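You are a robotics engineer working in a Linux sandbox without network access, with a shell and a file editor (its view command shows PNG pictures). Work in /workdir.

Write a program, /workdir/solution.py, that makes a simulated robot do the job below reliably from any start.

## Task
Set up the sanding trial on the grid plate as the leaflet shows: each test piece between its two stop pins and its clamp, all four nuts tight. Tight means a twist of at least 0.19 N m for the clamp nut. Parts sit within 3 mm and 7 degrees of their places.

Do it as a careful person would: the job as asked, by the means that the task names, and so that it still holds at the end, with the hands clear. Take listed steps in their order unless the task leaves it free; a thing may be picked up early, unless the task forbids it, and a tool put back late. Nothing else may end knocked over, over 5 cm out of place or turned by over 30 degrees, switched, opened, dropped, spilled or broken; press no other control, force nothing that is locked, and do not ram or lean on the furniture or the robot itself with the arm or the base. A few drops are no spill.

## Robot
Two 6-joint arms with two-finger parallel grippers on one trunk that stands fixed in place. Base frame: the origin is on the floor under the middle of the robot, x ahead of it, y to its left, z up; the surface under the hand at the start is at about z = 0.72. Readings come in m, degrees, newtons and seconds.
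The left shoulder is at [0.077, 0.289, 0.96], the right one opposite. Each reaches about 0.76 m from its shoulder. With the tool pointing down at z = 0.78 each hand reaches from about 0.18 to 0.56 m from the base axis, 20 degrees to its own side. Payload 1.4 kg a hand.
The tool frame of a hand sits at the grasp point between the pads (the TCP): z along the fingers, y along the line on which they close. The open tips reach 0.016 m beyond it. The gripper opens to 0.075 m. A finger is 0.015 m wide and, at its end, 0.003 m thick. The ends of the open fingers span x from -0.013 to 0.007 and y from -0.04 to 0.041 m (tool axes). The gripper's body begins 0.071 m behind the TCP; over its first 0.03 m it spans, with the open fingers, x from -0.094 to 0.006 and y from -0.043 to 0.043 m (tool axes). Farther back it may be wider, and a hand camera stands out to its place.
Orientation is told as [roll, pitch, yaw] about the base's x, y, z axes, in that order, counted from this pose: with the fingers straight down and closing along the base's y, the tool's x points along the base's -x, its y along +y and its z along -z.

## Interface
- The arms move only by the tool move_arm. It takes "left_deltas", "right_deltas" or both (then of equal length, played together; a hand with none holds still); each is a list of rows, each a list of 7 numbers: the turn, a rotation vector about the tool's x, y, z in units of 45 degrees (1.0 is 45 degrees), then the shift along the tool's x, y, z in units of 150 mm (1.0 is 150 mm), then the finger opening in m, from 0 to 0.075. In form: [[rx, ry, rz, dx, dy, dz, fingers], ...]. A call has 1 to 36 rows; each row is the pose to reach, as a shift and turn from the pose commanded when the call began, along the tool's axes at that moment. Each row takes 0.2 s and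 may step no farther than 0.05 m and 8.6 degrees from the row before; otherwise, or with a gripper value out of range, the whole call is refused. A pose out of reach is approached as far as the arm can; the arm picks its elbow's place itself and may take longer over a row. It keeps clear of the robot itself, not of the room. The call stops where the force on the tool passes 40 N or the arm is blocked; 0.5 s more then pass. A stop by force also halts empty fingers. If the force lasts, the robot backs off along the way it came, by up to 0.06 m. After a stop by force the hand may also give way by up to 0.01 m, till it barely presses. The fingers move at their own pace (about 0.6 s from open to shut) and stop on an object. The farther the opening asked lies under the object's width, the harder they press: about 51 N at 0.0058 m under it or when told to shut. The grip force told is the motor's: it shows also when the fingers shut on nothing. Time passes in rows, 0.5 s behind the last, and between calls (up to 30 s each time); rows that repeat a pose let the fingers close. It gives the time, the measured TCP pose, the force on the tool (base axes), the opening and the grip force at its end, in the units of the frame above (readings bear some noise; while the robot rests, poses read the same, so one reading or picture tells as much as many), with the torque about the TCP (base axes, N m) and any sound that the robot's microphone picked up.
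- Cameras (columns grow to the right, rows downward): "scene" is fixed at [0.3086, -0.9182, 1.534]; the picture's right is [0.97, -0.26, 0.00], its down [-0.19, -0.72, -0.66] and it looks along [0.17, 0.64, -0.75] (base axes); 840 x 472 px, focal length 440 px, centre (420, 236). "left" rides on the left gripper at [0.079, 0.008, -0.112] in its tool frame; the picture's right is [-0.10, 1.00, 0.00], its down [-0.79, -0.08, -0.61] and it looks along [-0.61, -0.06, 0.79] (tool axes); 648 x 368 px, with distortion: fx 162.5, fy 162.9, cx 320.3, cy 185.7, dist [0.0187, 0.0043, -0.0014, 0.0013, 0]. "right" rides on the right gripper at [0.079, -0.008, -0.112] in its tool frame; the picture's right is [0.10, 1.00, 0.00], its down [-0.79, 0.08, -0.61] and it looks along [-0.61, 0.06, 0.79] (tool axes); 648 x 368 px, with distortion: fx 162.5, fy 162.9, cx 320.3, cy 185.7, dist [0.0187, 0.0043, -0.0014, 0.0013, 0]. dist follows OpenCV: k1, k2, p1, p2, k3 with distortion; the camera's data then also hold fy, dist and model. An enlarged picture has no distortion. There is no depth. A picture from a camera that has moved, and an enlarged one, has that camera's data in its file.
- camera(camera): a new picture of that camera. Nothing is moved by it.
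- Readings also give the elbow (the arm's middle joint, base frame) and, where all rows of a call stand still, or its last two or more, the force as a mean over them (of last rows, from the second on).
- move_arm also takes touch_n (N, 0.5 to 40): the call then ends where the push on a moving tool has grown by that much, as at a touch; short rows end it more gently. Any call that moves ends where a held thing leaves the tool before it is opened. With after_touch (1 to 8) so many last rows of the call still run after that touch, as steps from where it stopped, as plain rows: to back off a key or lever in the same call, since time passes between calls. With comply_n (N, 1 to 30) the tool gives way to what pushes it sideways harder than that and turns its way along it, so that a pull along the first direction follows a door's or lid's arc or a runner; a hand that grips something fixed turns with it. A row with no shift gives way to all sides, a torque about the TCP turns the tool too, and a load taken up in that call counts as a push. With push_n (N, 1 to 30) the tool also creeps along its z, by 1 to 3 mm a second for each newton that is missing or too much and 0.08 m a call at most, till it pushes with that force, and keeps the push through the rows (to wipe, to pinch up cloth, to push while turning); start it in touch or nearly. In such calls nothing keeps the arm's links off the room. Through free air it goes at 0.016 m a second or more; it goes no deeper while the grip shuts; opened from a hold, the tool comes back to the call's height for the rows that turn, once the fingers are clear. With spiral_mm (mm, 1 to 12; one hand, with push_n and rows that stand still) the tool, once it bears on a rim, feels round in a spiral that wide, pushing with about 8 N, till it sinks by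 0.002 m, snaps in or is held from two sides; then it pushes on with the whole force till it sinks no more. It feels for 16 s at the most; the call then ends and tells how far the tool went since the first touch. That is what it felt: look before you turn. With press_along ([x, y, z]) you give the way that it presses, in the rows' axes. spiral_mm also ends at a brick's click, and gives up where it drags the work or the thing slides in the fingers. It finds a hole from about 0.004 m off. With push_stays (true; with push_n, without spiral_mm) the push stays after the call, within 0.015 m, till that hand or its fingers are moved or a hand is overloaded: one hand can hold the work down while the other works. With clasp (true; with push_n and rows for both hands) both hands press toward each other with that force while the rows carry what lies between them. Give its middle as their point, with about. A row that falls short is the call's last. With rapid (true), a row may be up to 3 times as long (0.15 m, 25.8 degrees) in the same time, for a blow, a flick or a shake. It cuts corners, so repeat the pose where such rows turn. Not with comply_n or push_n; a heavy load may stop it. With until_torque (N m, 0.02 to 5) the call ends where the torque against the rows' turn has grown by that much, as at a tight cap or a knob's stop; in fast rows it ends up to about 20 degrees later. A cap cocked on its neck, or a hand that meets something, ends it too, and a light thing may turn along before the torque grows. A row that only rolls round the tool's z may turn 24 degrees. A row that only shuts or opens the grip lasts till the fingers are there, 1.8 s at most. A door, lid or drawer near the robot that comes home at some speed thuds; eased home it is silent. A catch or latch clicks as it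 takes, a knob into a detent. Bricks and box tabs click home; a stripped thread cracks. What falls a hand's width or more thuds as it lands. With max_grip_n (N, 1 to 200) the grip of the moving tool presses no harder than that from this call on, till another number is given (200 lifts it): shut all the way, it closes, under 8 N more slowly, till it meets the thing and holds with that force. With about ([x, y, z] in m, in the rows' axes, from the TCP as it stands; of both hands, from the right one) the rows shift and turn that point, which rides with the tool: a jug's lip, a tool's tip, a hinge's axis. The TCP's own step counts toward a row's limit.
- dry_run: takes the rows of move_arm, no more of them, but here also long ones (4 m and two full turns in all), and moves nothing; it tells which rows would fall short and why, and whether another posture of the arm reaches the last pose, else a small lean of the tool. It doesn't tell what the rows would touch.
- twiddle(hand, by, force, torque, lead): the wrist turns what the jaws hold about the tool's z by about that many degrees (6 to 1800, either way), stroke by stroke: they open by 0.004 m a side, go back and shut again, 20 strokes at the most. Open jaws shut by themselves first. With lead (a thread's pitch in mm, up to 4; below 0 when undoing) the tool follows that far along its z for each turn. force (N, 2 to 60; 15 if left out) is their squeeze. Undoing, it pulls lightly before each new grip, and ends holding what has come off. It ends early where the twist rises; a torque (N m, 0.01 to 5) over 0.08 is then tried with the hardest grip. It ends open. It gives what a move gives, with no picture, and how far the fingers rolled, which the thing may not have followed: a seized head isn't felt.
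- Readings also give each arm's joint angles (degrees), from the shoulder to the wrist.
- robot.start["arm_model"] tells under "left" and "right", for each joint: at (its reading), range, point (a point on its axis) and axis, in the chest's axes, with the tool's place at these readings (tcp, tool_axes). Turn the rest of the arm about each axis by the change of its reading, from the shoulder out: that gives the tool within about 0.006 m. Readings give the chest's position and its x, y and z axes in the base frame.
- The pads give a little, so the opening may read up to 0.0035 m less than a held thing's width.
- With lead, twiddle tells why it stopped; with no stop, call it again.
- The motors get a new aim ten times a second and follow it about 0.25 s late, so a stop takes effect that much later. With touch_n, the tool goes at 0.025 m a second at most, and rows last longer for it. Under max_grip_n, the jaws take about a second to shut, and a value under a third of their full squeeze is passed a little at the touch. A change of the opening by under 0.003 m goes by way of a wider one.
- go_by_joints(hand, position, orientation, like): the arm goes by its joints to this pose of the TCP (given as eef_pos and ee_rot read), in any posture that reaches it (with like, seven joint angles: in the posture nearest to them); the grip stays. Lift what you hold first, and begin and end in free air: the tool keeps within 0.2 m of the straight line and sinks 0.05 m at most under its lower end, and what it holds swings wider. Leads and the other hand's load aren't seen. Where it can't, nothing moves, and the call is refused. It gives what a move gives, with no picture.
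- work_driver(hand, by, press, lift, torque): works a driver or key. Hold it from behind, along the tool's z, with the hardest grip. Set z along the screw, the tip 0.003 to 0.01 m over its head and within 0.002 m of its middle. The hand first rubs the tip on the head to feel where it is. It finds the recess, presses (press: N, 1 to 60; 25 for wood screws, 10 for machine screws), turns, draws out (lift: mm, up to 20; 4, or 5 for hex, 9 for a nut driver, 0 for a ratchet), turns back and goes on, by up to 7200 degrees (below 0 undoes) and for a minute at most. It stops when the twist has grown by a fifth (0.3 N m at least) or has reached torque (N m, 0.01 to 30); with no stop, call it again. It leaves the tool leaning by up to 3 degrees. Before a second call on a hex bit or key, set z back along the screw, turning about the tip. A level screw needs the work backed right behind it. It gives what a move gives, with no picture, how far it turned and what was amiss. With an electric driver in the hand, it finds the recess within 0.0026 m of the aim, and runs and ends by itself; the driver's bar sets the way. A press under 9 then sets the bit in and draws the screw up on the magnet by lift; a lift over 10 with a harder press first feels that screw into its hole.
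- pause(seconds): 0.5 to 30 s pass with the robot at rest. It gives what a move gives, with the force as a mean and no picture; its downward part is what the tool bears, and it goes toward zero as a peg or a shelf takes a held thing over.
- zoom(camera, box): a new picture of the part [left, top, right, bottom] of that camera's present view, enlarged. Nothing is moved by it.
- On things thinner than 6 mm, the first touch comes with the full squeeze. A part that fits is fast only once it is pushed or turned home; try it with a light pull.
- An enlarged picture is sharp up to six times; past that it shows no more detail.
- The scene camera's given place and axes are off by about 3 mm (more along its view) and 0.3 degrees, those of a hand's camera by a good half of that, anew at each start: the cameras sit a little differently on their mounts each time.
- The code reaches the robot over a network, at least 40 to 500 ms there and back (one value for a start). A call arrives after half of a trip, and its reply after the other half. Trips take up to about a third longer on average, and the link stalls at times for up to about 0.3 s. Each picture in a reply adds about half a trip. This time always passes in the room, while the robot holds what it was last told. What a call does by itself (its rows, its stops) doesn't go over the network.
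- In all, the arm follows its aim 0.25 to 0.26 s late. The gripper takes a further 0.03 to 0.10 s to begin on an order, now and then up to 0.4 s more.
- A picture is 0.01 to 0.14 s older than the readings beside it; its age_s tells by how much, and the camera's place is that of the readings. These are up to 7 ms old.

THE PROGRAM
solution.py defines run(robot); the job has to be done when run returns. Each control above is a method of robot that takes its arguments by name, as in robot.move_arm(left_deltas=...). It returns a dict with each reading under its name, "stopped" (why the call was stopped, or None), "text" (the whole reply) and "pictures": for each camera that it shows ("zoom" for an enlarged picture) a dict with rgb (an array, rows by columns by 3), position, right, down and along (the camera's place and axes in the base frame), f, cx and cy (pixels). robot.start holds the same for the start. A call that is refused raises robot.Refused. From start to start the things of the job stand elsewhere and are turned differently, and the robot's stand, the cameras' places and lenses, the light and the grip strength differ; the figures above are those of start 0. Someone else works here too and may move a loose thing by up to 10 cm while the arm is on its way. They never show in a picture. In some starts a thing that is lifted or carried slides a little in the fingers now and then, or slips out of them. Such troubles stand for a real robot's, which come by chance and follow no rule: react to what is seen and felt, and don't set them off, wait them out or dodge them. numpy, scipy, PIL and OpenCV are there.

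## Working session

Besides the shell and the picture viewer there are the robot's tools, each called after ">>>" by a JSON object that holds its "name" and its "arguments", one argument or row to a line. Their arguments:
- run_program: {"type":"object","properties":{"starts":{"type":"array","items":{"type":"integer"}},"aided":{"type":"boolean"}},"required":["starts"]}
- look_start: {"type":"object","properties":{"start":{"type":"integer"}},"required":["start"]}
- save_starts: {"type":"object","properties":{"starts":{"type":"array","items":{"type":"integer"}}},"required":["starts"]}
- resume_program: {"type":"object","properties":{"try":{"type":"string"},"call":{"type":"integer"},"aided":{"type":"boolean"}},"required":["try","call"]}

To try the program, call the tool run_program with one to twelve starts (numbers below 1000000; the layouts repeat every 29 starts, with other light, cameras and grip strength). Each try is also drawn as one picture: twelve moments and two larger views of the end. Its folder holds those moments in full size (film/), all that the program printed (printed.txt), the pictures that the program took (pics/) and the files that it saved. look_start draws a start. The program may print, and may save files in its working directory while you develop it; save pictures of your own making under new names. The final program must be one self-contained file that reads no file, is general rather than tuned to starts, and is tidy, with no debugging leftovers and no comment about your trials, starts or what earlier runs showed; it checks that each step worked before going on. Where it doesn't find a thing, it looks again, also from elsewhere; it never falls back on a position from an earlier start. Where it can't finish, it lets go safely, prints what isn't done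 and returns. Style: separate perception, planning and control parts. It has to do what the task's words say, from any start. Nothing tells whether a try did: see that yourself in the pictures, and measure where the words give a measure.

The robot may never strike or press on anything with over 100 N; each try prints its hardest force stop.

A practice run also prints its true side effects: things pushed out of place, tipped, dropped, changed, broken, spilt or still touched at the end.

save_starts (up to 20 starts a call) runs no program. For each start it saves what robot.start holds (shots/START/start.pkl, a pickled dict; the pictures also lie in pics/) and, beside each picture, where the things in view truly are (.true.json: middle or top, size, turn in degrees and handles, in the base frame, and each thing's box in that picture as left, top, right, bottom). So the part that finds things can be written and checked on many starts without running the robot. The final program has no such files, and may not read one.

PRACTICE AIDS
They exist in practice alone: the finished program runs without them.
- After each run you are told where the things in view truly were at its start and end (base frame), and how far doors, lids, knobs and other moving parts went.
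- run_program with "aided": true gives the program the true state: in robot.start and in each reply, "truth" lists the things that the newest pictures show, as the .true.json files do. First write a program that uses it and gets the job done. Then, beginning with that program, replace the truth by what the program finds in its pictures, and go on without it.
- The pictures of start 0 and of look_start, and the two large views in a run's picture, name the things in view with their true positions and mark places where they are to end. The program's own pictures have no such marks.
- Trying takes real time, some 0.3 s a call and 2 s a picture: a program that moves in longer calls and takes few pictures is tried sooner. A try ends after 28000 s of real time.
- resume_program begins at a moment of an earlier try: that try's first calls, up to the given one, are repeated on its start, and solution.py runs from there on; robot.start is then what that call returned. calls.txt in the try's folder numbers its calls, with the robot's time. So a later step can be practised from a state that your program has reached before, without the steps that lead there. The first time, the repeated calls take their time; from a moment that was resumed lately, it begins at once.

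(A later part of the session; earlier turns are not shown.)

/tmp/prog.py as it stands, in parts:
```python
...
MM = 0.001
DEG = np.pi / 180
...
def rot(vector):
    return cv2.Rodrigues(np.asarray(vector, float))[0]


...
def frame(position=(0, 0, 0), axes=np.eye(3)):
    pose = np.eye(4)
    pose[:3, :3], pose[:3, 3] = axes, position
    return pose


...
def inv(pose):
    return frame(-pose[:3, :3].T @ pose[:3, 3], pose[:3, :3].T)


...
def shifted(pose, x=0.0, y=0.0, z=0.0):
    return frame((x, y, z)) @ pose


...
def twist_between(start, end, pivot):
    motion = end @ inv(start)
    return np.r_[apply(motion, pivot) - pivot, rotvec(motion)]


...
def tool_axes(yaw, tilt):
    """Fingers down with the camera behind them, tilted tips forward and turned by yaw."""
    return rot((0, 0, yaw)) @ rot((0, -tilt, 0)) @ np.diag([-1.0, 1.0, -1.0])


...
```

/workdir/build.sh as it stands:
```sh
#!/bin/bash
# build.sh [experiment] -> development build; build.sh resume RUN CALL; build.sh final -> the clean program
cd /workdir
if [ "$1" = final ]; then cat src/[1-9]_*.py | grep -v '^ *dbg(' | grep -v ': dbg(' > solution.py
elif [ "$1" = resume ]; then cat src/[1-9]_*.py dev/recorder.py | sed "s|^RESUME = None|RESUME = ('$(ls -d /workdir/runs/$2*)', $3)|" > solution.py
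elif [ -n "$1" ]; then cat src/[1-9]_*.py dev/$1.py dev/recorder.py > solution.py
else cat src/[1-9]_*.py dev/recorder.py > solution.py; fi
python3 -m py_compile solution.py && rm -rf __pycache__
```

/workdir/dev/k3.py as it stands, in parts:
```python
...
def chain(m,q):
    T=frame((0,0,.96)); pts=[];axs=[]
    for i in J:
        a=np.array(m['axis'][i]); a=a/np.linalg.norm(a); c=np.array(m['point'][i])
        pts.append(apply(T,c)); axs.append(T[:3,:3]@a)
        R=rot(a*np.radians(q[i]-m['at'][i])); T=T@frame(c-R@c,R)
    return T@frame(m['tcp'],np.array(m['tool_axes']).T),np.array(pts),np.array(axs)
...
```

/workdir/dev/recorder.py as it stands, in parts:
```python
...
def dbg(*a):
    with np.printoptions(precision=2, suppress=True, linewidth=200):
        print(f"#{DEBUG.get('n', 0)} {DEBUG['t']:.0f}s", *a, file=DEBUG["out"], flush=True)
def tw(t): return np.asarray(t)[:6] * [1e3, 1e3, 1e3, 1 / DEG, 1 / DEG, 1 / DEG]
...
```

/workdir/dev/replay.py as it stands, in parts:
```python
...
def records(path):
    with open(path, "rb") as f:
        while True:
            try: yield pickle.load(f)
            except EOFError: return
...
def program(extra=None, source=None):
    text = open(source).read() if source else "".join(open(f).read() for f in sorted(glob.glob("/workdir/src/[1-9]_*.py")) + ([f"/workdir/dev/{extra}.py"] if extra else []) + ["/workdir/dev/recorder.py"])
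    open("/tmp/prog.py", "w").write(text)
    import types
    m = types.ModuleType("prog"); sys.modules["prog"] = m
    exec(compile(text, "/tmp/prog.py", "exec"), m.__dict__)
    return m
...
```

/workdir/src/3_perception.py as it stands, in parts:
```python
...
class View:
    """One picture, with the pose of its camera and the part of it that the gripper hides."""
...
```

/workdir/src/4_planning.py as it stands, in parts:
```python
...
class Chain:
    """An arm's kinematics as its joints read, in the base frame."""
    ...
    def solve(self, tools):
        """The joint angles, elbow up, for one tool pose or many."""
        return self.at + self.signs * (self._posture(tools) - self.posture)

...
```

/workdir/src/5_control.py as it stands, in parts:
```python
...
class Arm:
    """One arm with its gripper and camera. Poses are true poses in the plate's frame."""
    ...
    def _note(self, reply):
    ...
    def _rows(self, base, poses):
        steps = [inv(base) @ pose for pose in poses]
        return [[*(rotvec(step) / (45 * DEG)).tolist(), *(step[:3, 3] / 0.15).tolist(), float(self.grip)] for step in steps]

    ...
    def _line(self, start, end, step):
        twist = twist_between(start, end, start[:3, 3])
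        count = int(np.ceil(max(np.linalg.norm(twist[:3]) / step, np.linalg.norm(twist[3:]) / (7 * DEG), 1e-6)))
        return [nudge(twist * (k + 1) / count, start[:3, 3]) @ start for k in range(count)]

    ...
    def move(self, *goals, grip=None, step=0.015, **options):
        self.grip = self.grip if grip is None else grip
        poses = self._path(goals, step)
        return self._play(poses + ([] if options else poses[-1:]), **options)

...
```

>>> {"name": "run_program", "arguments": {
  "starts": [12]
}}

```text
start 12: the program ran to its end; ended at 553 s after 365 calls; force stops 0; side effects: none; picture: runs/011_start12/film.png
truly, at the start (base frame, m): beech test piece middle [0.269, 0.15, 0.734], turned -106.0 degrees; stop pin middle [0.571, -0.215, 0.743], turned -108.0 degrees; stop pin middle [0.559, -0.253, 0.743], turned -108.0 degrees; side clamp middle [0.221, -0.32, 0.725], turned -104.0 degrees; primed test piece middle [0.253, 0.237, 0.734], turned -84.0 degrees; stop pin middle [0.546, -0.291, 0.743], turned -108.0 degrees; stop pin middle [0.534, -0.329, 0.743], turned -108.0 degrees; side clamp middle [0.266, -0.452, 0.725], turned -86.0 degrees; brass test piece middle [0.57, 0.036, 0.734], turned -52.0 degrees; stop pin middle [0.609, -0.227, 0.743], turned -108.0 degrees; stop pin middle [0.597, -0.265, 0.743], turned -108.0 degrees; side clamp middle [0.304, -0.324, 0.725], turned -84.0 degrees; lacquered test piece middle [0.449, 0.142, 0.734], turned -69.0 degrees; stop pin middle [0.584, -0.303, 0.743], turned -108.0 degrees; stop pin middle [0.572, -0.341, 0.743], turned -108.0 degrees; side clamp middle [0.452, -0.347, 0.725], turned -2.0 degrees
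truly, at the end (base frame, m): beech test piece middle [0.39, 0.044, 0.75], turned -90.0 degrees; stop pin middle [0.43, -0.068, 0.738], turned -105.0 degrees; stop pin middle [0.43, -0.036, 0.738], turned -76.0 degrees; side clamp middle [0.221, -0.32, 0.725], turned -104.0 degrees; primed test piece middle [0.253, 0.237, 0.734], turned -84.0 degrees; side clamp middle [0.266, -0.452, 0.725], turned -86.0 degrees; brass test piece middle [0.57, 0.036, 0.734], turned -52.0 degrees; stop pin middle [0.398, -0.228, 0.738], turned -105.0 degrees; stop pin middle [0.398, -0.26, 0.738], turned -105.0 degrees; side clamp middle [0.304, -0.324, 0.725], turned -84.0 degrees; lacquered test piece middle [0.449, 0.142, 0.734], turned -69.0 degrees; stop pin middle [0.374, -0.128, 0.75], turned -77.0 degrees; stop pin middle [0.346, -0.173, 0.742], turned -98.0 degrees; side clamp middle [0.452, -0.347, 0.725], turned -2.0 degrees; clamp nut middle [0.202, -0.512, 0.728], turned -59.0 degrees; clamp nut middle [0.389, -0.383, 0.728], turned -93.0 degrees
CRASH Trouble('the left arm fell short of a pose')
```

```bash
cd /workdir; grep -v "knows" runs/011_start12/dbg.txt | sed -n '22,175p' | cut -c1-260
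```

```text
#40 65s       leg right final cost 0.4 tilt 20 yaws -3 45 width 0.013000000000000001
#43 69s       plate [ 1.47 -1.21  2.23 -0.11 -0.44 -0.09] sd [0.29 0.43 0.65] 1.0 4
#44 69s       spot [-0.92 -0.2   0.81 -0.02  0.    0.  ] 0.92 z 7.0
#46 71s       spot [-0.84 -1.15  0.5  -0.02  0.   -0.  ] 0.93 z 7.5
#47 73s       grasp miss [-3.17 -1.23 -3.98  0.17  0.21 -0.11] [-0.2 -0.1  0.4]
#48 74s       grasp miss [-0.19 -0.69  0.48  0.14  0.01 -0.02] [0.5 0.  0.8]
#49 74s       spot [-0.21  1.67  0.91 -0.02 -0.   -0.  ] 0.87 z 8.4
#50 76s       closed 0.0115 [0.4 0.5 1.6]
#51 76s       hold [-0.21  0.12  0.34 -0.22 -0.01  0.05] 0.95
#53 79s       hold [ 0.45 -0.06 -0.71 -0.59  0.01  0.17] 0.81
#53 79s       lifted 0.0115 [ 0.3 -0.5 -1.7]
#56 84s       plate [-0.76  2.63  7.26  0.78 -0.43 -0.15] sd [0.2  0.18 0.31] 0.91 10
#57 84s       hold [ 0.02 -0.02 -0.1   0.15 -0.78 -0.06] 0.85
#59 88s       plate [-0.3   0.73  0.04  0.18  0.06 -0.08] sd [0.12 0.13 0.21] 0.91 10
#59 88s       line up [-0.53  2.27 -0.17  0.65  0.22 -0.22] [-3.2 -2.2  0.2]
#61 89s       plate [ 0.26  0.12  0.31  0.06 -0.01 -0.02] sd [0.12 0.11 0.19] 0.93 9
#61 89s       line up [-0.21  0.5   1.71  0.27  0.11 -0.07] [0.9 0.2 0.5]
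#62 109s         >> move_arm {'push_n': 12, 'spiral_mm': 3} -> None ['the right tool went since the first touch: [-0.0001, 0.0001, -0.0001]']
#62 109s       leave at [-1.44  0.98 -0.66  0.25 -0.56 -1.18] [-6.7 -6.1 12.4]
#65 112s       plate [-0.06  1.14  0.82  0.28  0.   -0.05] sd [0.1  0.11 0.18] 0.77 10
#66 112s    placed [ 0.4   0.09  0.23  0.06  0.06 -0.  ] 0.96
#66 112s set_pin 
#66 112s       leg right final cost 0.3 tilt 10 yaws -3 60 width 0.013000000000000001
#70 119s       plate [-0.37 -1.51 -0.75 -0.23  0.04 -0.07] sd [0.17 0.32 0.5 ] 1.0 5
#71 119s       spot [ 0.64 -0.06 -1.44  0.04 -0.03  0.  ] 0.85 z 4.3
#73 121s       spot [ 0.03 -1.03 -0.24 -0.   -0.   -0.  ] 0.89 z 4.1
#74 123s       grasp miss [ -3.3    0.22 -10.23   0.05   1.15   0.32] [5.4 0.8 1.3]
#75 124s       grasp miss [ 1.83  0.11  1.71  0.   -0.05  0.08] [-2.1 -0.1  0. ]
#76 125s       grasp miss [ 0.42 -0.2   1.44  0.02  0.04  0.13] [-4.5  0.7  0.5]
#77 126s       grasp miss [-0.57 -0.32  0.35  0.04  0.14  0.  ] [-4.5 -0.9  1.2]
#78 126s       spot [-0.08 -0.42 -0.15  0.01  0.01 -0.  ] 0.81 z 3.9
#79 128s       closed 0.0112 [-4.   0.   1.3]
#80 128s       hold [ 0.14 -0.11  0.3   0.5  -0.06 -0.  ] 0.95
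#82 132s       hold [ 0.18 -0.   -0.35 -0.   -0.67  0.2 ] 0.81
#82 132s       lifted 0.0112 [-13.9  -0.7  -0.4]
#84 135s       plate [-0.47  0.95  0.4   0.22  0.05 -0.08] sd [0.16 0.17 0.3 ] 0.96 15
#85 135s       hold [ 0.28  0.   -0.49 -0.53 -0.21 -0.21] 0.84
#87 139s       plate [ 0.11  0.35  0.3   0.19  0.04 -0.18] sd [0.11 0.13 0.23] 0.89 14
#87 139s       line up [-0.14  1.54  0.54  0.1   0.19 -0.38] [ 1.5  1.5 -0.3]
#89 140s       plate [-0.16  0.18 -0.14  0.06  0.06 -0.04] sd [0.1  0.11 0.21] 0.9 14
#89 140s       line up [-0.16  0.13 -0.33  0.14  0.24 -0.4 ] [-3.7 -3.8  0.7]
#90 159s         >> move_arm {'push_n': 12, 'spiral_mm': 3} -> None ['the right tool went since the first touch: [-0.0001, -0.0001, 0.0]']
#90 159s       leave at [-1.24  1.66 -0.31  0.28 -1.94 -0.01] [ 8.5  4.7 12. ]
#93 163s       plate [-0.66  1.51  0.17  0.32  0.1  -0.03] sd [0.09 0.11 0.2 ] 0.88 14
#94 163s    placed [-1.31  0.92  0.8  -0.03 -0.04  0.  ] 0.51
#94 163s set_pin 
#94 163s       leg right final cost 0.1 tilt 10 yaws 12 45 width 0.013000000000000001
#98 169s       plate [ 0.03 -0.9  -0.55 -0.19 -0.02  0.14] sd [0.13 0.27 0.42] 0.95 11
#99 169s       spot [ 0.67  0.03 -1.46  0.04 -0.02 -0.  ] 0.9 z 4.3
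#101 171s       spot [ 0.25 -0.37 -0.52 -0.01 -0.01 -0.  ] 0.9 z 3.7
#102 173s       grasp miss [-1.78  0.56 -6.56  0.04  0.53  0.17] [-3.   0.9  0.5]
#103 174s       grasp miss [-1.08  0.44 -1.86 -0.05  0.52  0.07] [-0.2  0.8  0.5]
#104 176s       grasp miss [ 0.1   1.5   2.54  0.16 -0.27  0.16] [-17.4  -1.6   1.5]
#105 177s       grasp miss [ 1.04  0.87  3.84  0.28 -0.35  0.05] [ 1.5  0.6 -0.1]
#106 177s       spot [ 0.18 -0.75 -0.06  0.03  0.01  0.  ] 0.81 z 3.7
#107 178s       closed 0.0115 [ 0.  -1.2  0.5]
#108 178s       hold [-0.14  0.01  0.03  0.02  0.01 -0.01] 1.0
#110 182s       hold [ 0.18 -0.05 -0.34  0.7  -0.49  0.03] 0.81
#110 182s       lifted 0.0115 [15.8  0.5 -1.8]
#112 185s       plate [-0.27  0.43  0.35  0.23  0.19 -0.06] sd [0.11 0.11 0.16] 0.93 24
#113 185s       hold [ 0.1   0.01 -0.17 -0.45 -0.28  0.04] 0.98
#115 188s       plate [ 0.02  0.16 -0.11  0.09  0.09  0.06] sd [0.09 0.09 0.13] 0.86 20
#115 188s       line up [-4.38 -1.72 -8.47 -0.64  0.98 -0.11] [ 1.2 -0.6  0.3]
#117 190s       plate [-0.05  0.04 -0.07  0.04  0.05  0.04] sd [0.08 0.08 0.12] 0.85 19
#117 190s       line up [ 2.06  1.07  1.39  0.33 -0.26 -0.18] [-2.8 -1.9  1.3]
#119 191s       plate [-0.48  0.59  0.09  0.07  0.06  0.05] sd [0.08 0.08 0.12] 0.82 20
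#119 191s       line up [ 0.32 -0.32  1.58  0.23 -0.21 -0.01] [-1.4 -1.7 -0.5]
#120 211s         >> move_arm {'push_n': 12, 'spiral_mm': 3} -> None ['the right tool went since the first touch: [-0.0002, -0.0001, -0.0002]']
#120 211s       leave at [-0.64  0.95 -0.64  0.21 -0.75 -1.16] [-2.6 -3.9 11.7]
#123 214s       plate [-0.    0.71  0.58  0.22  0.09  0.04] sd [0.08 0.07 0.12] 0.78 20
#124 214s    placed [ 0.9   0.36 -0.3   0.05  0.05  0.  ] 0.88
#124 214s set_pin 
#124 214s       leg right final cost 0.2 tilt 10 yaws 12 15 width 0.013000000000000001
#128 220s       plate [ 0.19 -0.22 -0.2  -0.15 -0.06  0.17] sd [0.15 0.42 0.55] 1.0 5
#129 220s       spot [ 1.14 -0.62 -1.56  0.04 -0.02 -0.  ] 0.94 z 4.1
#131 222s       spot [ 0.71 -0.81 -0.54  0.04  0.   -0.  ] 0.86 z 3.6
#132 224s       grasp miss [ 0.88 -0.24 -1.24 -0.11  0.11 -0.02] [13.2  2.8 -0.7]
#133 225s       grasp miss [ 0.65 -0.3   1.28 -0.1   0.01  0.11] [-5. -1.  0.]
#134 227s       grasp miss [-0.09  0.19  0.72  0.13 -0.16  0.02] [-2.9  0.   0.4]
#135 227s       spot [-0.69 -0.68 -0.18 -0.02  0.    0.  ] 0.78 z 3.4
#136 228s       closed 0.0115 [4.5 1.1 0.3]
#137 228s       hold [-0.67  0.02 -0.26  0.25  0.12 -0.13] 1.0
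#139 232s       hold [ 0.44 -0.07 -0.73  0.03 -0.51  0.1 ] 0.84
#139 232s       lifted 0.0115 [-0.6  0.6 -1.6]
#141 234s       plate [-0.02  0.36  0.22  0.27  0.14 -0.04] sd [0.09 0.1  0.11] 0.96 33
#142 234s       hold [ 0.05  0.   -0.07 -0.01 -0.13  0.13] 0.86
#144 238s       plate [-0.2  -0.01 -0.32  0.08  0.13  0.01] sd [0.07 0.08 0.09] 0.98 32
#144 238s       line up [-2.38 -1.05 -7.3  -0.05  0.78 -0.04] [-0.1 -0.5  0. ]
#146 239s       plate [-0.06  0.04 -0.05  0.03  0.06 -0.04] sd [0.06 0.07 0.08] 0.98 33
#146 239s       line up [2.41 1.4  2.09 0.27 0.19 0.2 ] [-2.1 -2.   0. ]
#148 241s       plate [-0.31  0.73  0.13  0.09  0.05  0.12] sd [0.06 0.07 0.08] 1.0 32
#148 241s       line up [-1.8  -0.48  0.07 -0.13  0.01  0.16] [-2.4 -1.  -0.1]
#150 242s       plate [-0.28  0.01 -0.1  -0.01  0.08  0.03] sd [0.06 0.06 0.07] 0.96 32
#150 242s       line up [-1.44 -0.21  0.26 -0.13 -0.01  0.14] [-0.1  1.   0.3]
#152 244s       plate [ 0.04 -0.32  0.06 -0.05  0.03 -0.09] sd [0.06 0.07 0.08] 0.98 32
#152 244s       line up [ 1.19  1.47  3.35  0.01 -0.07 -0.16] [-5.2 -4.2  1. ]
#154 245s       plate [ 0.47  0.22  0.3   0.06 -0.06 -0.01] sd [0.06 0.06 0.08] 0.96 33
#154 245s       line up [ 2.34  1.52  1.51  0.21 -0.44 -0.25] [-1.1 -1.3 -0.7]
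#155 265s         >> move_arm {'push_n': 12, 'spiral_mm': 3} -> None ['the right tool went since the first touch: [-0.0002, 0.0, -0.0001]']
#155 265s       leave at [-0.56  0.92 -0.98  0.16 -0.58 -0.04] [-3.2 -3.3 12.7]
#158 268s       plate [ 0.13  0.06  0.41  0.2   0.1  -0.1 ] sd [0.06 0.07 0.08] 0.94 33
#159 268s    placed [ 0.98  0.34 -0.45  0.05  0.01 -0.  ] 0.9
#159 268s set_pin 
#159 268s       leg right final cost 0.1 tilt 10 yaws -3 30 width 0.013000000000000001
#163 274s       plate [ 0.86 -0.03  0.21 -0.01 -0.18 -0.01] sd [0.35 0.84 0.64] 1.0 0
#164 274s       spot [ 3.5   0.32  0.22 -0.09 -0.01 -0.  ] 0.94 z 5.9
#166 277s       spot [-1.21 -0.18  0.47  0.01 -0.   -0.  ] 0.33 z 6.4
#166 277s !! the stop pin is not where it was seen
#166 277s set_pin 
#166 277s       leg right final cost 0.4 tilt 20 yaws -3 30 width 0.013000000000000001
#170 281s       plate [0. 0. 0. 0. 0. 0.] sd [1.05 0.85 0.72] 0.0 0
#171 281s       spot [ 0.16 -0.01 -0.53 -0.01 -0.   -0.  ] 0.8 z 5.2
#173 283s       spot [-1.63  0.82 -1.12 -0.02 -0.   -0.  ] 0.88 z 4.1
#174 285s       grasp miss [ 5.36  1.06  4.86  0.08 -0.83  0.07] [-3.8 -0.4 -0.4]
#175 287s       grasp miss [-0.95  0.46  1.37  0.2   0.16  0.07] [-1.  -0.3  0.4]
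#176 288s       grasp miss [-0.65  0.45  1.37  0.2   0.16  0.06] [2.4 0.1 1. ]
#177 289s       grasp miss [ 0.81 -0.36  0.14 -0.06 -0.42 -0.12] [-1.7  0.5 -1. ]
#178 289s       spot [ 0.06  0.41  0.15  0.02  0.   -0.  ] 0.76 z 4.2
#179 291s       closed 0.0112 [-1.1 -0.3  1.5]
#180 291s       hold [ 0.06 -0.1   0.55  0.03 -0.05 -0.  ] 0.92
#182 294s       hold [ 0.39 -0.04 -0.65 -0.17 -0.15 -0.44] 0.8
#182 294s       lifted 0.0112 [ 0.9  0.5 -1.5]
#184 297s       plate [-0.39  0.1   0.68  0.19  0.13 -0.03] sd [0.11 0.11 0.12] 0.96 35
#185 297s       hold [-0.03  0.01  0.08 -0.14 -0.03 -0.01] 0.84
#187 301s       plate [ 0.57 -0.54  0.29  0.08 -0.03 -0.13] sd [0.09 0.09 0.1 ] 0.99 29
#187 301s       line up [-0.65 -0.25 -3.08  0.13  0.29 -0.29] [-3.5 -1.8  3.3]
#189 302s       plate [-0.25  0.16 -0.02  0.05  0.06 -0.01] sd [0.08 0.08 0.09] 0.99 28
#189 302s       line up [-1.18 -1.15 -0.64 -0.11  0.68  0.08] [-0.2  0.8  0.4]
#191 304s       plate [-0.44  1.01  0.08  0.04  0.02  0.23] sd [0.08 0.07 0.09] 0.95 28
#191 304s       line up [ 0.54  0.62  1.03  0.17 -0.08  0.11] [-1.  -0.8  0.8]
#193 305s       plate [-0.06  0.05  0.03 -0.01  0.01  0.03] sd [0.07 0.07 0.08] 0.97 28
#193 305s       line up [ 0.81  0.87  1.07  0.2  -0.17  0.13] [-0.5 -0.1  0.6]
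#195 307s       plate [-0.01  0.22  0.12  0.01 -0.01  0.03] sd [0.07 0.07 0.08] 0.96 28
#195 307s       line up [ 0.74  0.91  1.    0.02 -0.26  0.19] [-0.8 -0.8 -0.8]
#197 308s       plate [ 0.09  0.24  0.16  0.04 -0.02  0.  ] sd [0.07 0.07 0.08] 0.95 28
#197 308s       line up [-0.46  0.03  0.5  -0.15 -0.06 -0.01] [ 0.9  0.5 -0.6]
#198 326s         >> move_arm {'push_n': 12, 'spiral_mm': 3} -> None ['the right tool went since the first touch: [0.0004, 0.0007, -0.0008]']
#198 326s       leave at [ 4.77  3.17 12.35  3.39 -6.28 -0.83] [-1.  -2.4 12.9]
#201 330s       plate [0.13 0.87 0.56 0.17 0.   0.02] sd [0.11 0.1  0.14] 0.93 22
#202 330s    placed [ 2.28 -2.42  0.63  0.01  0.01 -0.  ] 0.29
#202 330s set_pin 
#202 330s       leg right final cost 0.5 tilt 20 yaws -3 15 width 0.013000000000000001
#206 335s       plate [0. 0. 0. 0. 0. 0.] sd [1.03 0.85 0.74] 0.0 0
#207 335s       spot [ 1.05 -0.1  -1.34 -0.02 -0.01  0.  ] 0.83 z 4.3
#209 338s       spot [-0.25  0.61 -0.55  0.01  0.01 -0.  ] 0.8 z 3.8
#210 340s       grasp miss [-3.37  0.96 -2.49  0.04  0.59  0.29] [-1.2  0.7  0.7]
#211 341s       grasp miss [-1.2   0.89  1.23  0.05 -0.02 -0.04] [ 0.9 -1.   0.6]
#212 342s       grasp miss [ 2.1   0.44  4.02  0.08 -0.53 -0.11] [ 7.2  1.2 -0.8]
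#213 343s       grasp miss [ 2.69 -0.56  4.13  0.15 -0.74 -0.08] [-0.3  0.6 -1.2]
#214 343s       spot [-0.  0. -0.  0.  0.  0.] 0.0 z 3.8
#214 343s !! the stop pin is not where it was seen
#214 343s set_pin 
#214 343s       leg right final cost 0.1 tilt 10 yaws -3 15 width 0.013000000000000001
#218 347s       plate [ 0.37 -0.25  0.06 -0.04 -0.09  0.  ] sd [0.35 0.77 0.62] 0.94 0
```

View /workdir/runs/011_start12/film.png

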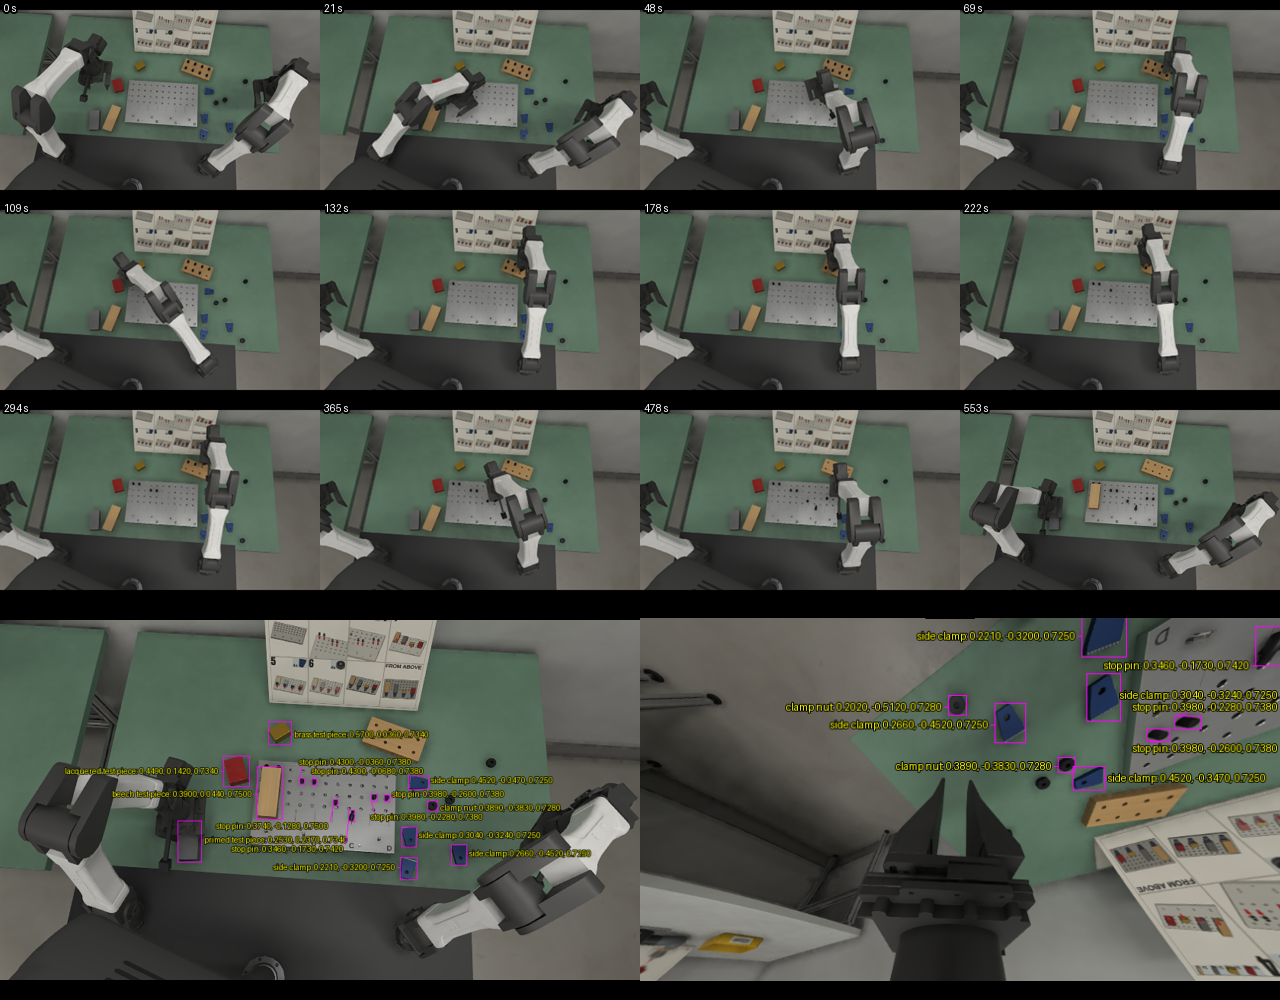

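```bash
cd /workdir; cat > dev/m5.py <<'EOF'
import sys; sys.path.insert(0,'/workdir/dev')
from replay import *
m = program(); globals().update({k: v for k, v in m.__dict__.items() if not k.startswith("_")})
np.set_printoptions(precision=2, suppress=True, linewidth=220)
folder, side = glob.glob("/workdir/runs/" + sys.argv[1] + "*")[0], sys.argv[2]; a, b = int(sys.argv[3]), int(sys.argv[4])
it = records(folder + "/calls.pkl"); st = next(it)
ch = Chain(st["arm_model"][side], frame(st["chest position"], np.array(st["chest axes"]).T))
def rd(r): return frame(r[side + "_eef_pos"], Rotation.from_euler("xyz", r[side + "_ee_rot"], degrees=True).as_matrix() @ tool_axes(0, 0))
cmd = rd(st); last = cmd
for n, (name, kw, r) in enumerate(it, 1):
    if n == a: cmd = last
    if side + "_eef_pos" not in r:
        if a <= n <= b: print(n, name, list(r))
        continue
    now = rd(r)
    if name == "move_arm" and side + "_deltas" in kw:
        w = np.array(kw[side + "_deltas"]); D = frame(w[-1, 3:6] * .15, rot(w[-1, :3] * 45 * DEG)); old = cmd; cmd = cmd @ D
        if a <= n <= b: print(n, r["time_s"], len(w), "asked", ((last @ D)[:3, 3] - last[:3, 3]) * 1e3, "got", (now[:3, 3] - last[:3, 3]) * 1e3, "dq asked", (ch.solve(last @ D) - ch.solve(last)) / DEG, "lag", (ch.solve(cmd) - ch.solve(now)) / DEG, "q3", round(ch.solve(now)[2] / DEG))
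    elif a <= n <= b: print(n, r["time_s"], name, "drift", (now[:3, 3] - last[:3, 3]) * 1e3)
    last = now
EOF
python3 dev/m5.py 011 right 69 87; echo; python3 dev/m5.py 011 right 139 154; python3 dev/m5.py 011 right 205 215
```

```text
69 118.8 13 asked [  98.43 -347.65   -0.18] got [ 101.1 -346.4   -2.5] dq asked [-41.65  -0.87   1.25   8.46   0.78   5.88] lag [-0.   -1.44  2.23 -1.09  0.47  0.2 ] q3 54
70 camera ['stopped', 'text', 'taken', 'pictures']
71 zoom ['stopped', 'text', '6.02 times; it has an f, cx and cy of its own', 'pictures']
72 120.8 2 asked [ -7.02   0.94 -13.06] got [ -9.2   0.5 -13. ] dq asked [ 0.3  -1.56  6.05 -4.78  0.61  0.28] lag [ 0.1  -1.08  1.54 -1.1   0.62  0.1 ] q3 61
73 zoom ['stopped', 'text', '6.01 times; it has an f, cx and cy of its own', 'pictures']
74 122.9 5 asked [  2.22  -0.71 -18.77] got [ 5.5  0.4 -8.6] dq asked [-0.03  1.87  0.81 -3.02  0.12 -0.19] lag [-0.06  0.35  1.21 -1.06  0.5  -0.2 ] q3 62
75 124.2 3 asked [ -3.29   0.29 -10.15] got [ -5.1  -0.1 -11.9] dq asked [ 0.02  1.38 -0.26  0.02 -0.13 -0.26] lag [-0.03  0.63  0.24 -0.43  0.49 -0.26] q3 62
76 125.4 2 asked [1.82 0.22 1.76] got [1.4 0.6 0.3] dq asked [ 0.02  0.27 -0.95  0.62 -0.02 -0.06] lag [-0.08  0.65 -0.15 -0.02  0.44 -0.39] q3 62
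77 126.5 2 asked [ 0.39 -0.91  1.46] got [ 1.  -0.8  1.1] dq asked [-0.11  0.01 -0.38  0.4  -0.05 -0.13] lag [-0.1   0.62 -0.17  0.17  0.39 -0.43] q3 61
78 zoom ['stopped', 'text', '6.01 times; it has an f, cx and cy of its own', 'pictures']
79 128.2 2 asked [0. 0. 0.] got [ 0.1 -0.2  0.5] dq asked [0. 0. 0. 0. 0. 0.] lag [-0.11  0.5   0.18 -0.18  0.34 -0.24] q3 61
80 zoom ['stopped', 'text', '6.01 times; it has an f, cx and cy of its own', 'pictures']
81 131.7 12 asked [-0.22 -0.86 48.25] got [-2.2 -0.8 40.4] dq asked [-0.11 -3.81 -3.99  7.79 -0.03  0.  ] lag [-0.11 -0.9   0.99 -0.71  0.27 -0.25] q3 56
82 zoom ['stopped', 'text', '6.01 times; it has an f, cx and cy of its own', 'pictures']
83 135.2 12 asked [-86.18 317.11   8.2 ] got [-83.7 315.8  15.2] dq asked [ 38.91  13.29 -27.9   14.74  -4.53 -23.91] lag [ 0.15 -0.58  2.65 -1.59  0.02 -0.12] q3 30
84 camera ['stopped', 'text', 'taken', 'pictures']
85 zoom ['stopped', 'text', '6.01 times; it has an f, cx and cy of its own', 'pictures']
86 138.6 9 asked [ -2.32   2.65 -44.22] got [ -2.1   1.5 -44.5] dq asked [ 0.32  2.27  5.54 -7.12 -0.11  0.47] lag [ 0.24  0.54  0.37 -0.28  0.03  0.16] q3 37
87 camera ['stopped', 'text', 'taken', 'pictures']

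139 zoom ['stopped', 'text', '6.01 times; it has an f, cx and cy of its own', 'pictures']
140 234.4 8 asked [-138.85  150.99    3.7 ] got [-137.   150.2    3. ] dq asked [ 22.27 -25.32  47.3  -21.58   2.77  19.09] lag [ 0.18 -0.49  0.7  -0.38 -0.02  0.29] q3 79
141 camera ['stopped', 'text', 'taken', 'pictures']
142 zoom ['stopped', 'text', '6.01 times; it has an f, cx and cy of its own', 'pictures']
143 237.6 8 asked [ -1.63   1.15 -36.4 ] got [  0.2   2.2 -29.4] dq asked [ 0.12  3.36  2.9  -6.29 -0.27  0.16] lag [ 0.1   0.42  0.84 -0.8  -0.25  0.29] q3 82
144 camera ['stopped', 'text', 'taken', 'pictures']
145 239.3 3 asked [-1.13 -2.61 -7.29] got [-3.9 -3.3 -9.5] dq asked [-0.34  0.91  0.17 -0.39 -0.34 -0.02] lag [-0.1   0.74 -0.3  -0.01 -0.57 -0.02] q3 83
146 camera ['stopped', 'text', 'taken', 'pictures']
147 240.8 2 asked [3.19 0.16 2.19] got [4.7 1.3 2.3] dq asked [-0.3   0.34 -1.2   0.85 -0.34 -0.27] lag [-0.05  0.43  0.3  -0.23 -0.37 -0.05] q3 81
148 camera ['stopped', 'text', 'taken', 'pictures']
149 242.3 2 asked [-2.76  1.22  0.06] got [-0.8  0.  -0.3] dq asked [ 0.37 -0.29  0.53 -0.17  0.12 -0.06] lag [ 0.28  0.16  0.71 -0.39 -0.22 -0.06] q3 82
150 camera ['stopped', 'text', 'taken', 'pictures']
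151 243.8 2 asked [-2.44  1.56  0.27] got [-3.6 -0.3 -3.1] dq asked [ 0.39 -0.24  0.38 -0.1   0.13 -0.03] lag [ 0.4   0.09 -0.03  0.31 -0.21  0.13] q3 83
152 camera ['stopped', 'text', 'taken', 'pictures']
153 245.3 2 asked [1.24 1.44 3.37] got [-0.5  0.2  2.2] dq asked [ 0.09 -0.07 -0.73  0.73  0.09  0.23] lag [ 0.44  0.04 -0.26  0.19 -0.11  0.39] q3 82
154 camera ['stopped', 'text', 'taken', 'pictures']
205 335.3 11 asked [ 257.04 -124.31    1.67] got [ 255.6 -122.3    8.5] dq asked [-25.28  42.2  -73.89  30.44   2.89   6.62] lag [-0.04  1.75 -1.89  0.84  0.63  0.11] q3 57
206 camera ['stopped', 'text', 'taken', 'pictures']
207 zoom ['stopped', 'text', '6.02 times; it has an f, cx and cy of its own', 'pictures']
208 337.6 3 asked [  0.06   0.49 -21.64] got [  0.   -0.2 -23.2] dq asked [ 0.25  2.48  0.15 -1.92  0.69  0.23] lag [-0.01  1.1  -0.97  0.11  0.5  -0.03] q3 56
209 zoom ['stopped', 'text', '6.01 times; it has an f, cx and cy of its own', 'pictures']
210 339.7 5 asked [ -0.19   1.96 -18.09] got [  3.2   0.8 -15.6] dq asked [ 0.19  1.03  2.32 -3.79 -0.1  -0.06] lag [ 0.09  1.06 -0.38  0.15  0.36 -0.21] q3 58
211 340.8 2 asked [-3.4   1.15 -2.49] got [-2.2  0.2 -3.7] dq asked [ 0.12 -0.06  0.61  0.02 -0.14 -0.17] lag [ 0.18  0.58  0.28 -0.05  0.36 -0.05] q3 58
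212 341.9 2 asked [-1.19  0.95  1.21] got [-3.3  0.5 -2.8] dq asked [ 0.1  -0.48  0.66 -0.2  -0.    0.15] lag [ 0.2   0.2   0.16 -0.08  0.36  0.09] q3 59
213 343.1 2 asked [2.11 0.45 4.01] got [-0.6  1.  -0.1] dq asked [ 0.02 -0.38 -0.12 -0.03 -0.    0.15] lag [ 0.09 -0.29  0.26 -0.43  0.25  0.1 ] q3 58
214 zoom ['stopped', 'text', '6.01 times; it has an f, cx and cy of its own', 'pictures']
215 dry_run ['stopped', 'text', 'every row is in reach', 'pictures']
```

```bash
cd /workdir; cat > dev/exp3.py <<'EOF'
def run(robot):
    R = Arm(robot, "right")
    def show(tag, goal):
        dbg(tag, "miss", tw(twist_between(goal, R.read, goal[:3, 3])), "dq", (R.angles - R.chain.solve(goal)) / DEG, R.force)
    goal = frame((.57, -.3, .85), tool_axes(0, 15 * DEG))
    R.move(goal); cmd = goal; show("far", goal)
    for d in ((0, 0, -20), (0, 0, -20), (0, 0, 20), (0, 5, 0), (0, 0, -20), (-5, 0, 0)):
        new = shifted(cmd, *np.array(d) * MM)
        R._note(robot.move_arm(right_deltas=R._rows(cmd, R._line(cmd, new, .006) + [new]))); cmd = new
        show(str(d), cmd)
        v = robot.camera(camera="right")["pictures"]["right"]
        dbg("    told mount", tw(twist_between(R.mount, inv(R.read) @ View(v, R.gains).pose, R.mount[:3, 3])))
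        for t in (0.5, 2):
            R._note(robot.pause(seconds=t)); show("   pause", cmd)
        for t in (2, 2, 10):
            R._note(robot.move_arm(right_deltas=R._rows(cmd, [cmd] * t))); show("   still %d" % t, cmd)
EOF
./build.sh exp3
```

```text
(no output)
```

>>> {"name": "run_program", "arguments": {
  "starts": [12]
}}

```text
start 12: the program ran to its end; ended at 68 s after 43 calls; force stops 0; side effects: none; picture: runs/012_start12/film.png
truly, at the start (base frame, m): beech test piece middle [0.269, 0.15, 0.734], turned -106.0 degrees; stop pin middle [0.571, -0.215, 0.743], turned -108.0 degrees; stop pin middle [0.559, -0.253, 0.743], turned -108.0 degrees; side clamp middle [0.221, -0.32, 0.725], turned -104.0 degrees; primed test piece middle [0.253, 0.237, 0.734], turned -84.0 degrees; stop pin middle [0.546, -0.291, 0.743], turned -108.0 degrees; stop pin middle [0.534, -0.329, 0.743], turned -108.0 degrees; side clamp middle [0.266, -0.452, 0.725], turned -86.0 degrees; brass test piece middle [0.57, 0.036, 0.734], turned -52.0 degrees; stop pin middle [0.609, -0.227, 0.743], turned -108.0 degrees; stop pin middle [0.597, -0.265, 0.743], turned -108.0 degrees; side clamp middle [0.304, -0.324, 0.725], turned -84.0 degrees; lacquered test piece middle [0.449, 0.142, 0.734], turned -69.0 degrees; stop pin middle [0.584, -0.303, 0.743], turned -108.0 degrees; stop pin middle [0.572, -0.341, 0.743], turned -108.0 degrees; side clamp middle [0.452, -0.347, 0.725], turned -2.0 degrees
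truly, at the end (base frame, m): beech test piece middle [0.269, 0.15, 0.734], turned -106.0 degrees; stop pin middle [0.571, -0.215, 0.743], turned -108.0 degrees; stop pin middle [0.559, -0.253, 0.743], turned -108.0 degrees; side clamp middle [0.221, -0.32, 0.725], turned -104.0 degrees; primed test piece middle [0.253, 0.237, 0.734], turned -84.0 degrees; stop pin middle [0.546, -0.291, 0.743], turned -108.0 degrees; stop pin middle [0.534, -0.329, 0.743], turned -108.0 degrees; side clamp middle [0.266, -0.452, 0.725], turned -86.0 degrees; brass test piece middle [0.57, 0.036, 0.734], turned -52.0 degrees; stop pin middle [0.609, -0.227, 0.743], turned -108.0 degrees; stop pin middle [0.597, -0.265, 0.743], turned -108.0 degrees; side clamp middle [0.304, -0.324, 0.725], turned -84.0 degrees; lacquered test piece middle [0.449, 0.142, 0.734], turned -69.0 degrees; stop pin middle [0.584, -0.303, 0.743], turned -108.0 degrees; stop pin middle [0.572, -0.341, 0.743], turned -108.0 degrees; side clamp middle [0.452, -0.347, 0.725], turned -2.0 degrees
```

```bash
cd /workdir; cat runs/012_start12/dbg.txt
```

```text
#1 3s far miss [ 2.2   0.4   8.5  -0.09 -1.5   0.17] dq [ 0.08 -1.62  1.21 -1.09  0.07 -0.12] [0.5 0.3 0.1]
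#2 5s (0, 0, -20) miss [ 3.7   0.4  12.1  -0.09 -1.5   0.17] dq [ 0.08 -1.32 -0.16 -0.02  0.07 -0.12] [0.1 0.5 0.6]
#3 5s     told mount [ 0.04  0.03 -0.17 -0.09  0.02 -0.12]
#4 7s    pause miss [ 3.7   0.4  12.   -0.09 -1.5   0.17] dq [ 0.08 -1.32 -0.14 -0.04  0.07 -0.12] [0.1 1.2 2. ]
#5 9s    pause miss [ 3.6   0.4  11.9  -0.09 -1.5   0.17] dq [ 0.08 -1.35 -0.06 -0.09  0.07 -0.12] [-0.2 -0.9  1.3]
#6 10s    still 2 miss [ 3.6   0.4  11.8  -0.09 -1.5   0.17] dq [ 0.08 -1.34 -0.05 -0.11  0.07 -0.12] [-0.8  0.2  0.6]
#7 12s    still 2 miss [ 3.6   0.5  11.8  -0.09 -1.5   0.17] dq [ 0.09 -1.34 -0.05 -0.11  0.07 -0.11] [-0.2 -1.   0.1]
#8 14s    still 10 miss [ 3.5   0.5  11.7  -0.09 -1.5   0.27] dq [ 0.09 -1.37  0.03 -0.16  0.04 -0.21] [-0.1  0.1  1.2]
#9 16s (0, 0, -20) miss [ 4.7  1.5 11.9  0.  -1.6  0.2] dq [ 0.17 -1.28 -0.17 -0.15 -0.01 -0.03] [ 4.  -0.1  2. ]
#10 16s     told mount [ 0.02 -0.38 -0.06 -0.02  0.04 -0.1 ]
#11 18s    pause miss [ 4.6  1.5 11.6  0.  -1.6  0.3] dq [ 0.17 -1.3  -0.07 -0.23 -0.04 -0.13] [ 0.6 -1.5  0.4]
#12 20s    pause miss [ 4.5  1.6 11.5  0.  -1.6  0.3] dq [ 0.18 -1.33 -0.   -0.27 -0.03 -0.12] [-0.2  0.1  0.8]
#13 21s    still 2 miss [ 4.5  1.6 11.4  0.  -1.6  0.3] dq [ 0.18 -1.32  0.01 -0.29 -0.03 -0.12] [ 0.5 -0.4  0.6]
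#14 22s    still 2 miss [ 4.5  1.6 11.4  0.  -1.6  0.3] dq [ 0.18 -1.32  0.01 -0.29 -0.03 -0.12] [ 0.2 -0.7 -0.1]
#15 25s    still 10 miss [ 4.2   1.7  11.4  -0.09 -1.5   0.27] dq [ 0.22 -1.28 -0.07 -0.15  0.08 -0.08] [0.  0.4 0.9]
#16 27s (0, 0, 20) miss [ 2.1  1.6  1.8  0.  -0.6  0.3] dq [ 0.18 -0.21  0.04 -0.43 -0.03 -0.12] [-0.7 -0.2 -1. ]
#17 27s     told mount [-0.09  0.1  -0.16  0.01 -0.   -0.02]
#18 28s    pause miss [ 2.2   1.6   1.9  -0.09 -0.7   0.27] dq [ 0.21 -0.32  0.23 -0.61  0.08 -0.09] [-1.2 -0.5 -1. ]
#19 31s    pause miss [ 2.3   1.7   2.1  -0.09 -0.7   0.27] dq [ 0.22 -0.3   0.14 -0.54  0.08 -0.08] [-1.2 -0.3 -1.4]
#20 32s    still 2 miss [ 2.3   1.7   2.1  -0.09 -0.7   0.27] dq [ 0.22 -0.3   0.14 -0.54  0.08 -0.08] [-1.3  0.1 -1.1]
#21 33s    still 2 miss [ 2.4   1.7   2.2  -0.09 -0.7   0.27] dq [ 0.22 -0.27  0.06 -0.49  0.08 -0.08] [-0.5  0.5 -0.7]
#22 36s    still 10 miss [ 2.3   1.9   2.6  -0.09 -0.7   0.27] dq [ 0.24 -0.32  0.06 -0.44  0.09 -0.05] [-1.1  0.6 -1.5]
#23 37s (0, 5, 0) miss [ 2.6  1.7  3.5  0.  -0.9  0.2] dq [ 0.19 -0.53  0.26 -0.64  0.01 -0.01] [ 2.8 -0.2  0.5]
#24 37s     told mount [-0.23 -0.38 -0.39 -0.09  0.09 -0.07]
#25 39s    pause miss [ 2.5  1.7  3.5  0.  -0.9  0.2] dq [ 0.19 -0.56  0.33 -0.67  0.01 -0.01] [ 3.7 -0.9  0.5]
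#26 42s    pause miss [ 2.5  1.8  3.5  0.  -0.9  0.2] dq [ 0.2  -0.56  0.32 -0.67  0.01 -0.  ] [3.1 0.  0. ]
#27 43s    still 2 miss [ 2.5  1.8  3.6  0.  -0.9  0.2] dq [ 0.2  -0.56  0.31 -0.65  0.01 -0.  ] [ 3.  -0.9  0.4]
#28 44s    still 2 miss [ 2.5  1.8  3.6  0.  -0.9  0.2] dq [ 0.2  -0.56  0.31 -0.65  0.01 -0.  ] [1.9 0.1 0.1]
#29 46s    still 10 miss [ 2.5  1.8  3.6  0.  -0.9  0.2] dq [ 0.2  -0.56  0.31 -0.65  0.01 -0.  ] [ 2.3 -0.4 -0.2]
#30 48s (0, 0, -20) miss [ 6.3  2.3 11.2  0.  -1.6  0.2] dq [ 0.25 -0.74 -1.04  0.18  0.03  0.05] [-8.9 -0.1  0.4]
#31 48s     told mount [-0.25 -0.88 -0.29 -0.1   0.02 -0.06]
#32 50s    pause miss [ 6.5  1.8 11.5  0.  -1.6  0.2] dq [ 0.2  -0.69 -1.2   0.29  0.02 -0.01] [-0.5  0.8  1.6]
#33 52s    pause miss [ 6.4  1.8 11.4  0.  -1.6  0.2] dq [ 0.2  -0.72 -1.13  0.24  0.02 -0.01] [-0.2 -0.8  0.6]
#34 54s    still 2 miss [ 6.4  1.8 11.3  0.  -1.6  0.2] dq [ 0.2  -0.71 -1.11  0.22  0.02 -0.01] [-1.6 -0.7  0.8]
#35 55s    still 2 miss [ 6.4  1.8 11.3  0.  -1.6  0.2] dq [ 0.2  -0.71 -1.11  0.22  0.02 -0.01] [-0.8  0.   1.3]
#36 57s    still 10 miss [ 6.3  1.8 11.1  0.  -1.6  0.2] dq [ 0.2  -0.73 -1.03  0.16  0.02 -0.01] [-1.5 -0.8  0.4]
#37 58s (-5, 0, 0) miss [ 0.8  1.6 -1.   0.  -0.1  0.2] dq [ 0.18  0.18 -0.1  -0.18 -0.   -0.02] [ 0.8 -0.4 -0.9]
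#38 58s     told mount [ 0.07 -0.58 -0.18 -0.08  0.   -0.07]
#39 60s    pause miss [ 0.8  1.6 -0.8  0.  -0.2  0.2] dq [ 0.18  0.05  0.11 -0.36 -0.   -0.02] [ 2.6  0.6 -1.2]
#40 63s    pause miss [ 0.9  1.6 -0.7  0.  -0.2  0.2] dq [ 0.18  0.07  0.05 -0.32 -0.   -0.02] [ 2.6  0.1 -0.8]
#41 64s    still 2 miss [ 0.9  1.6 -0.6  0.  -0.2  0.2] dq [ 0.18  0.06  0.04 -0.3  -0.   -0.02] [ 2.2 -0.4 -1.3]
#42 65s    still 2 miss [ 1.   1.6 -0.5  0.  -0.2  0.2] dq [ 0.18  0.09 -0.03 -0.26 -0.   -0.02] [ 2.1  0.8 -1. ]
#43 68s    still 10 miss [ 1.1  1.4 -0.2  0.  -0.2  0.2] dq [ 0.16  0.1  -0.12 -0.18 -0.01 -0.04] [ 3.2  0.5 -1.4]
```

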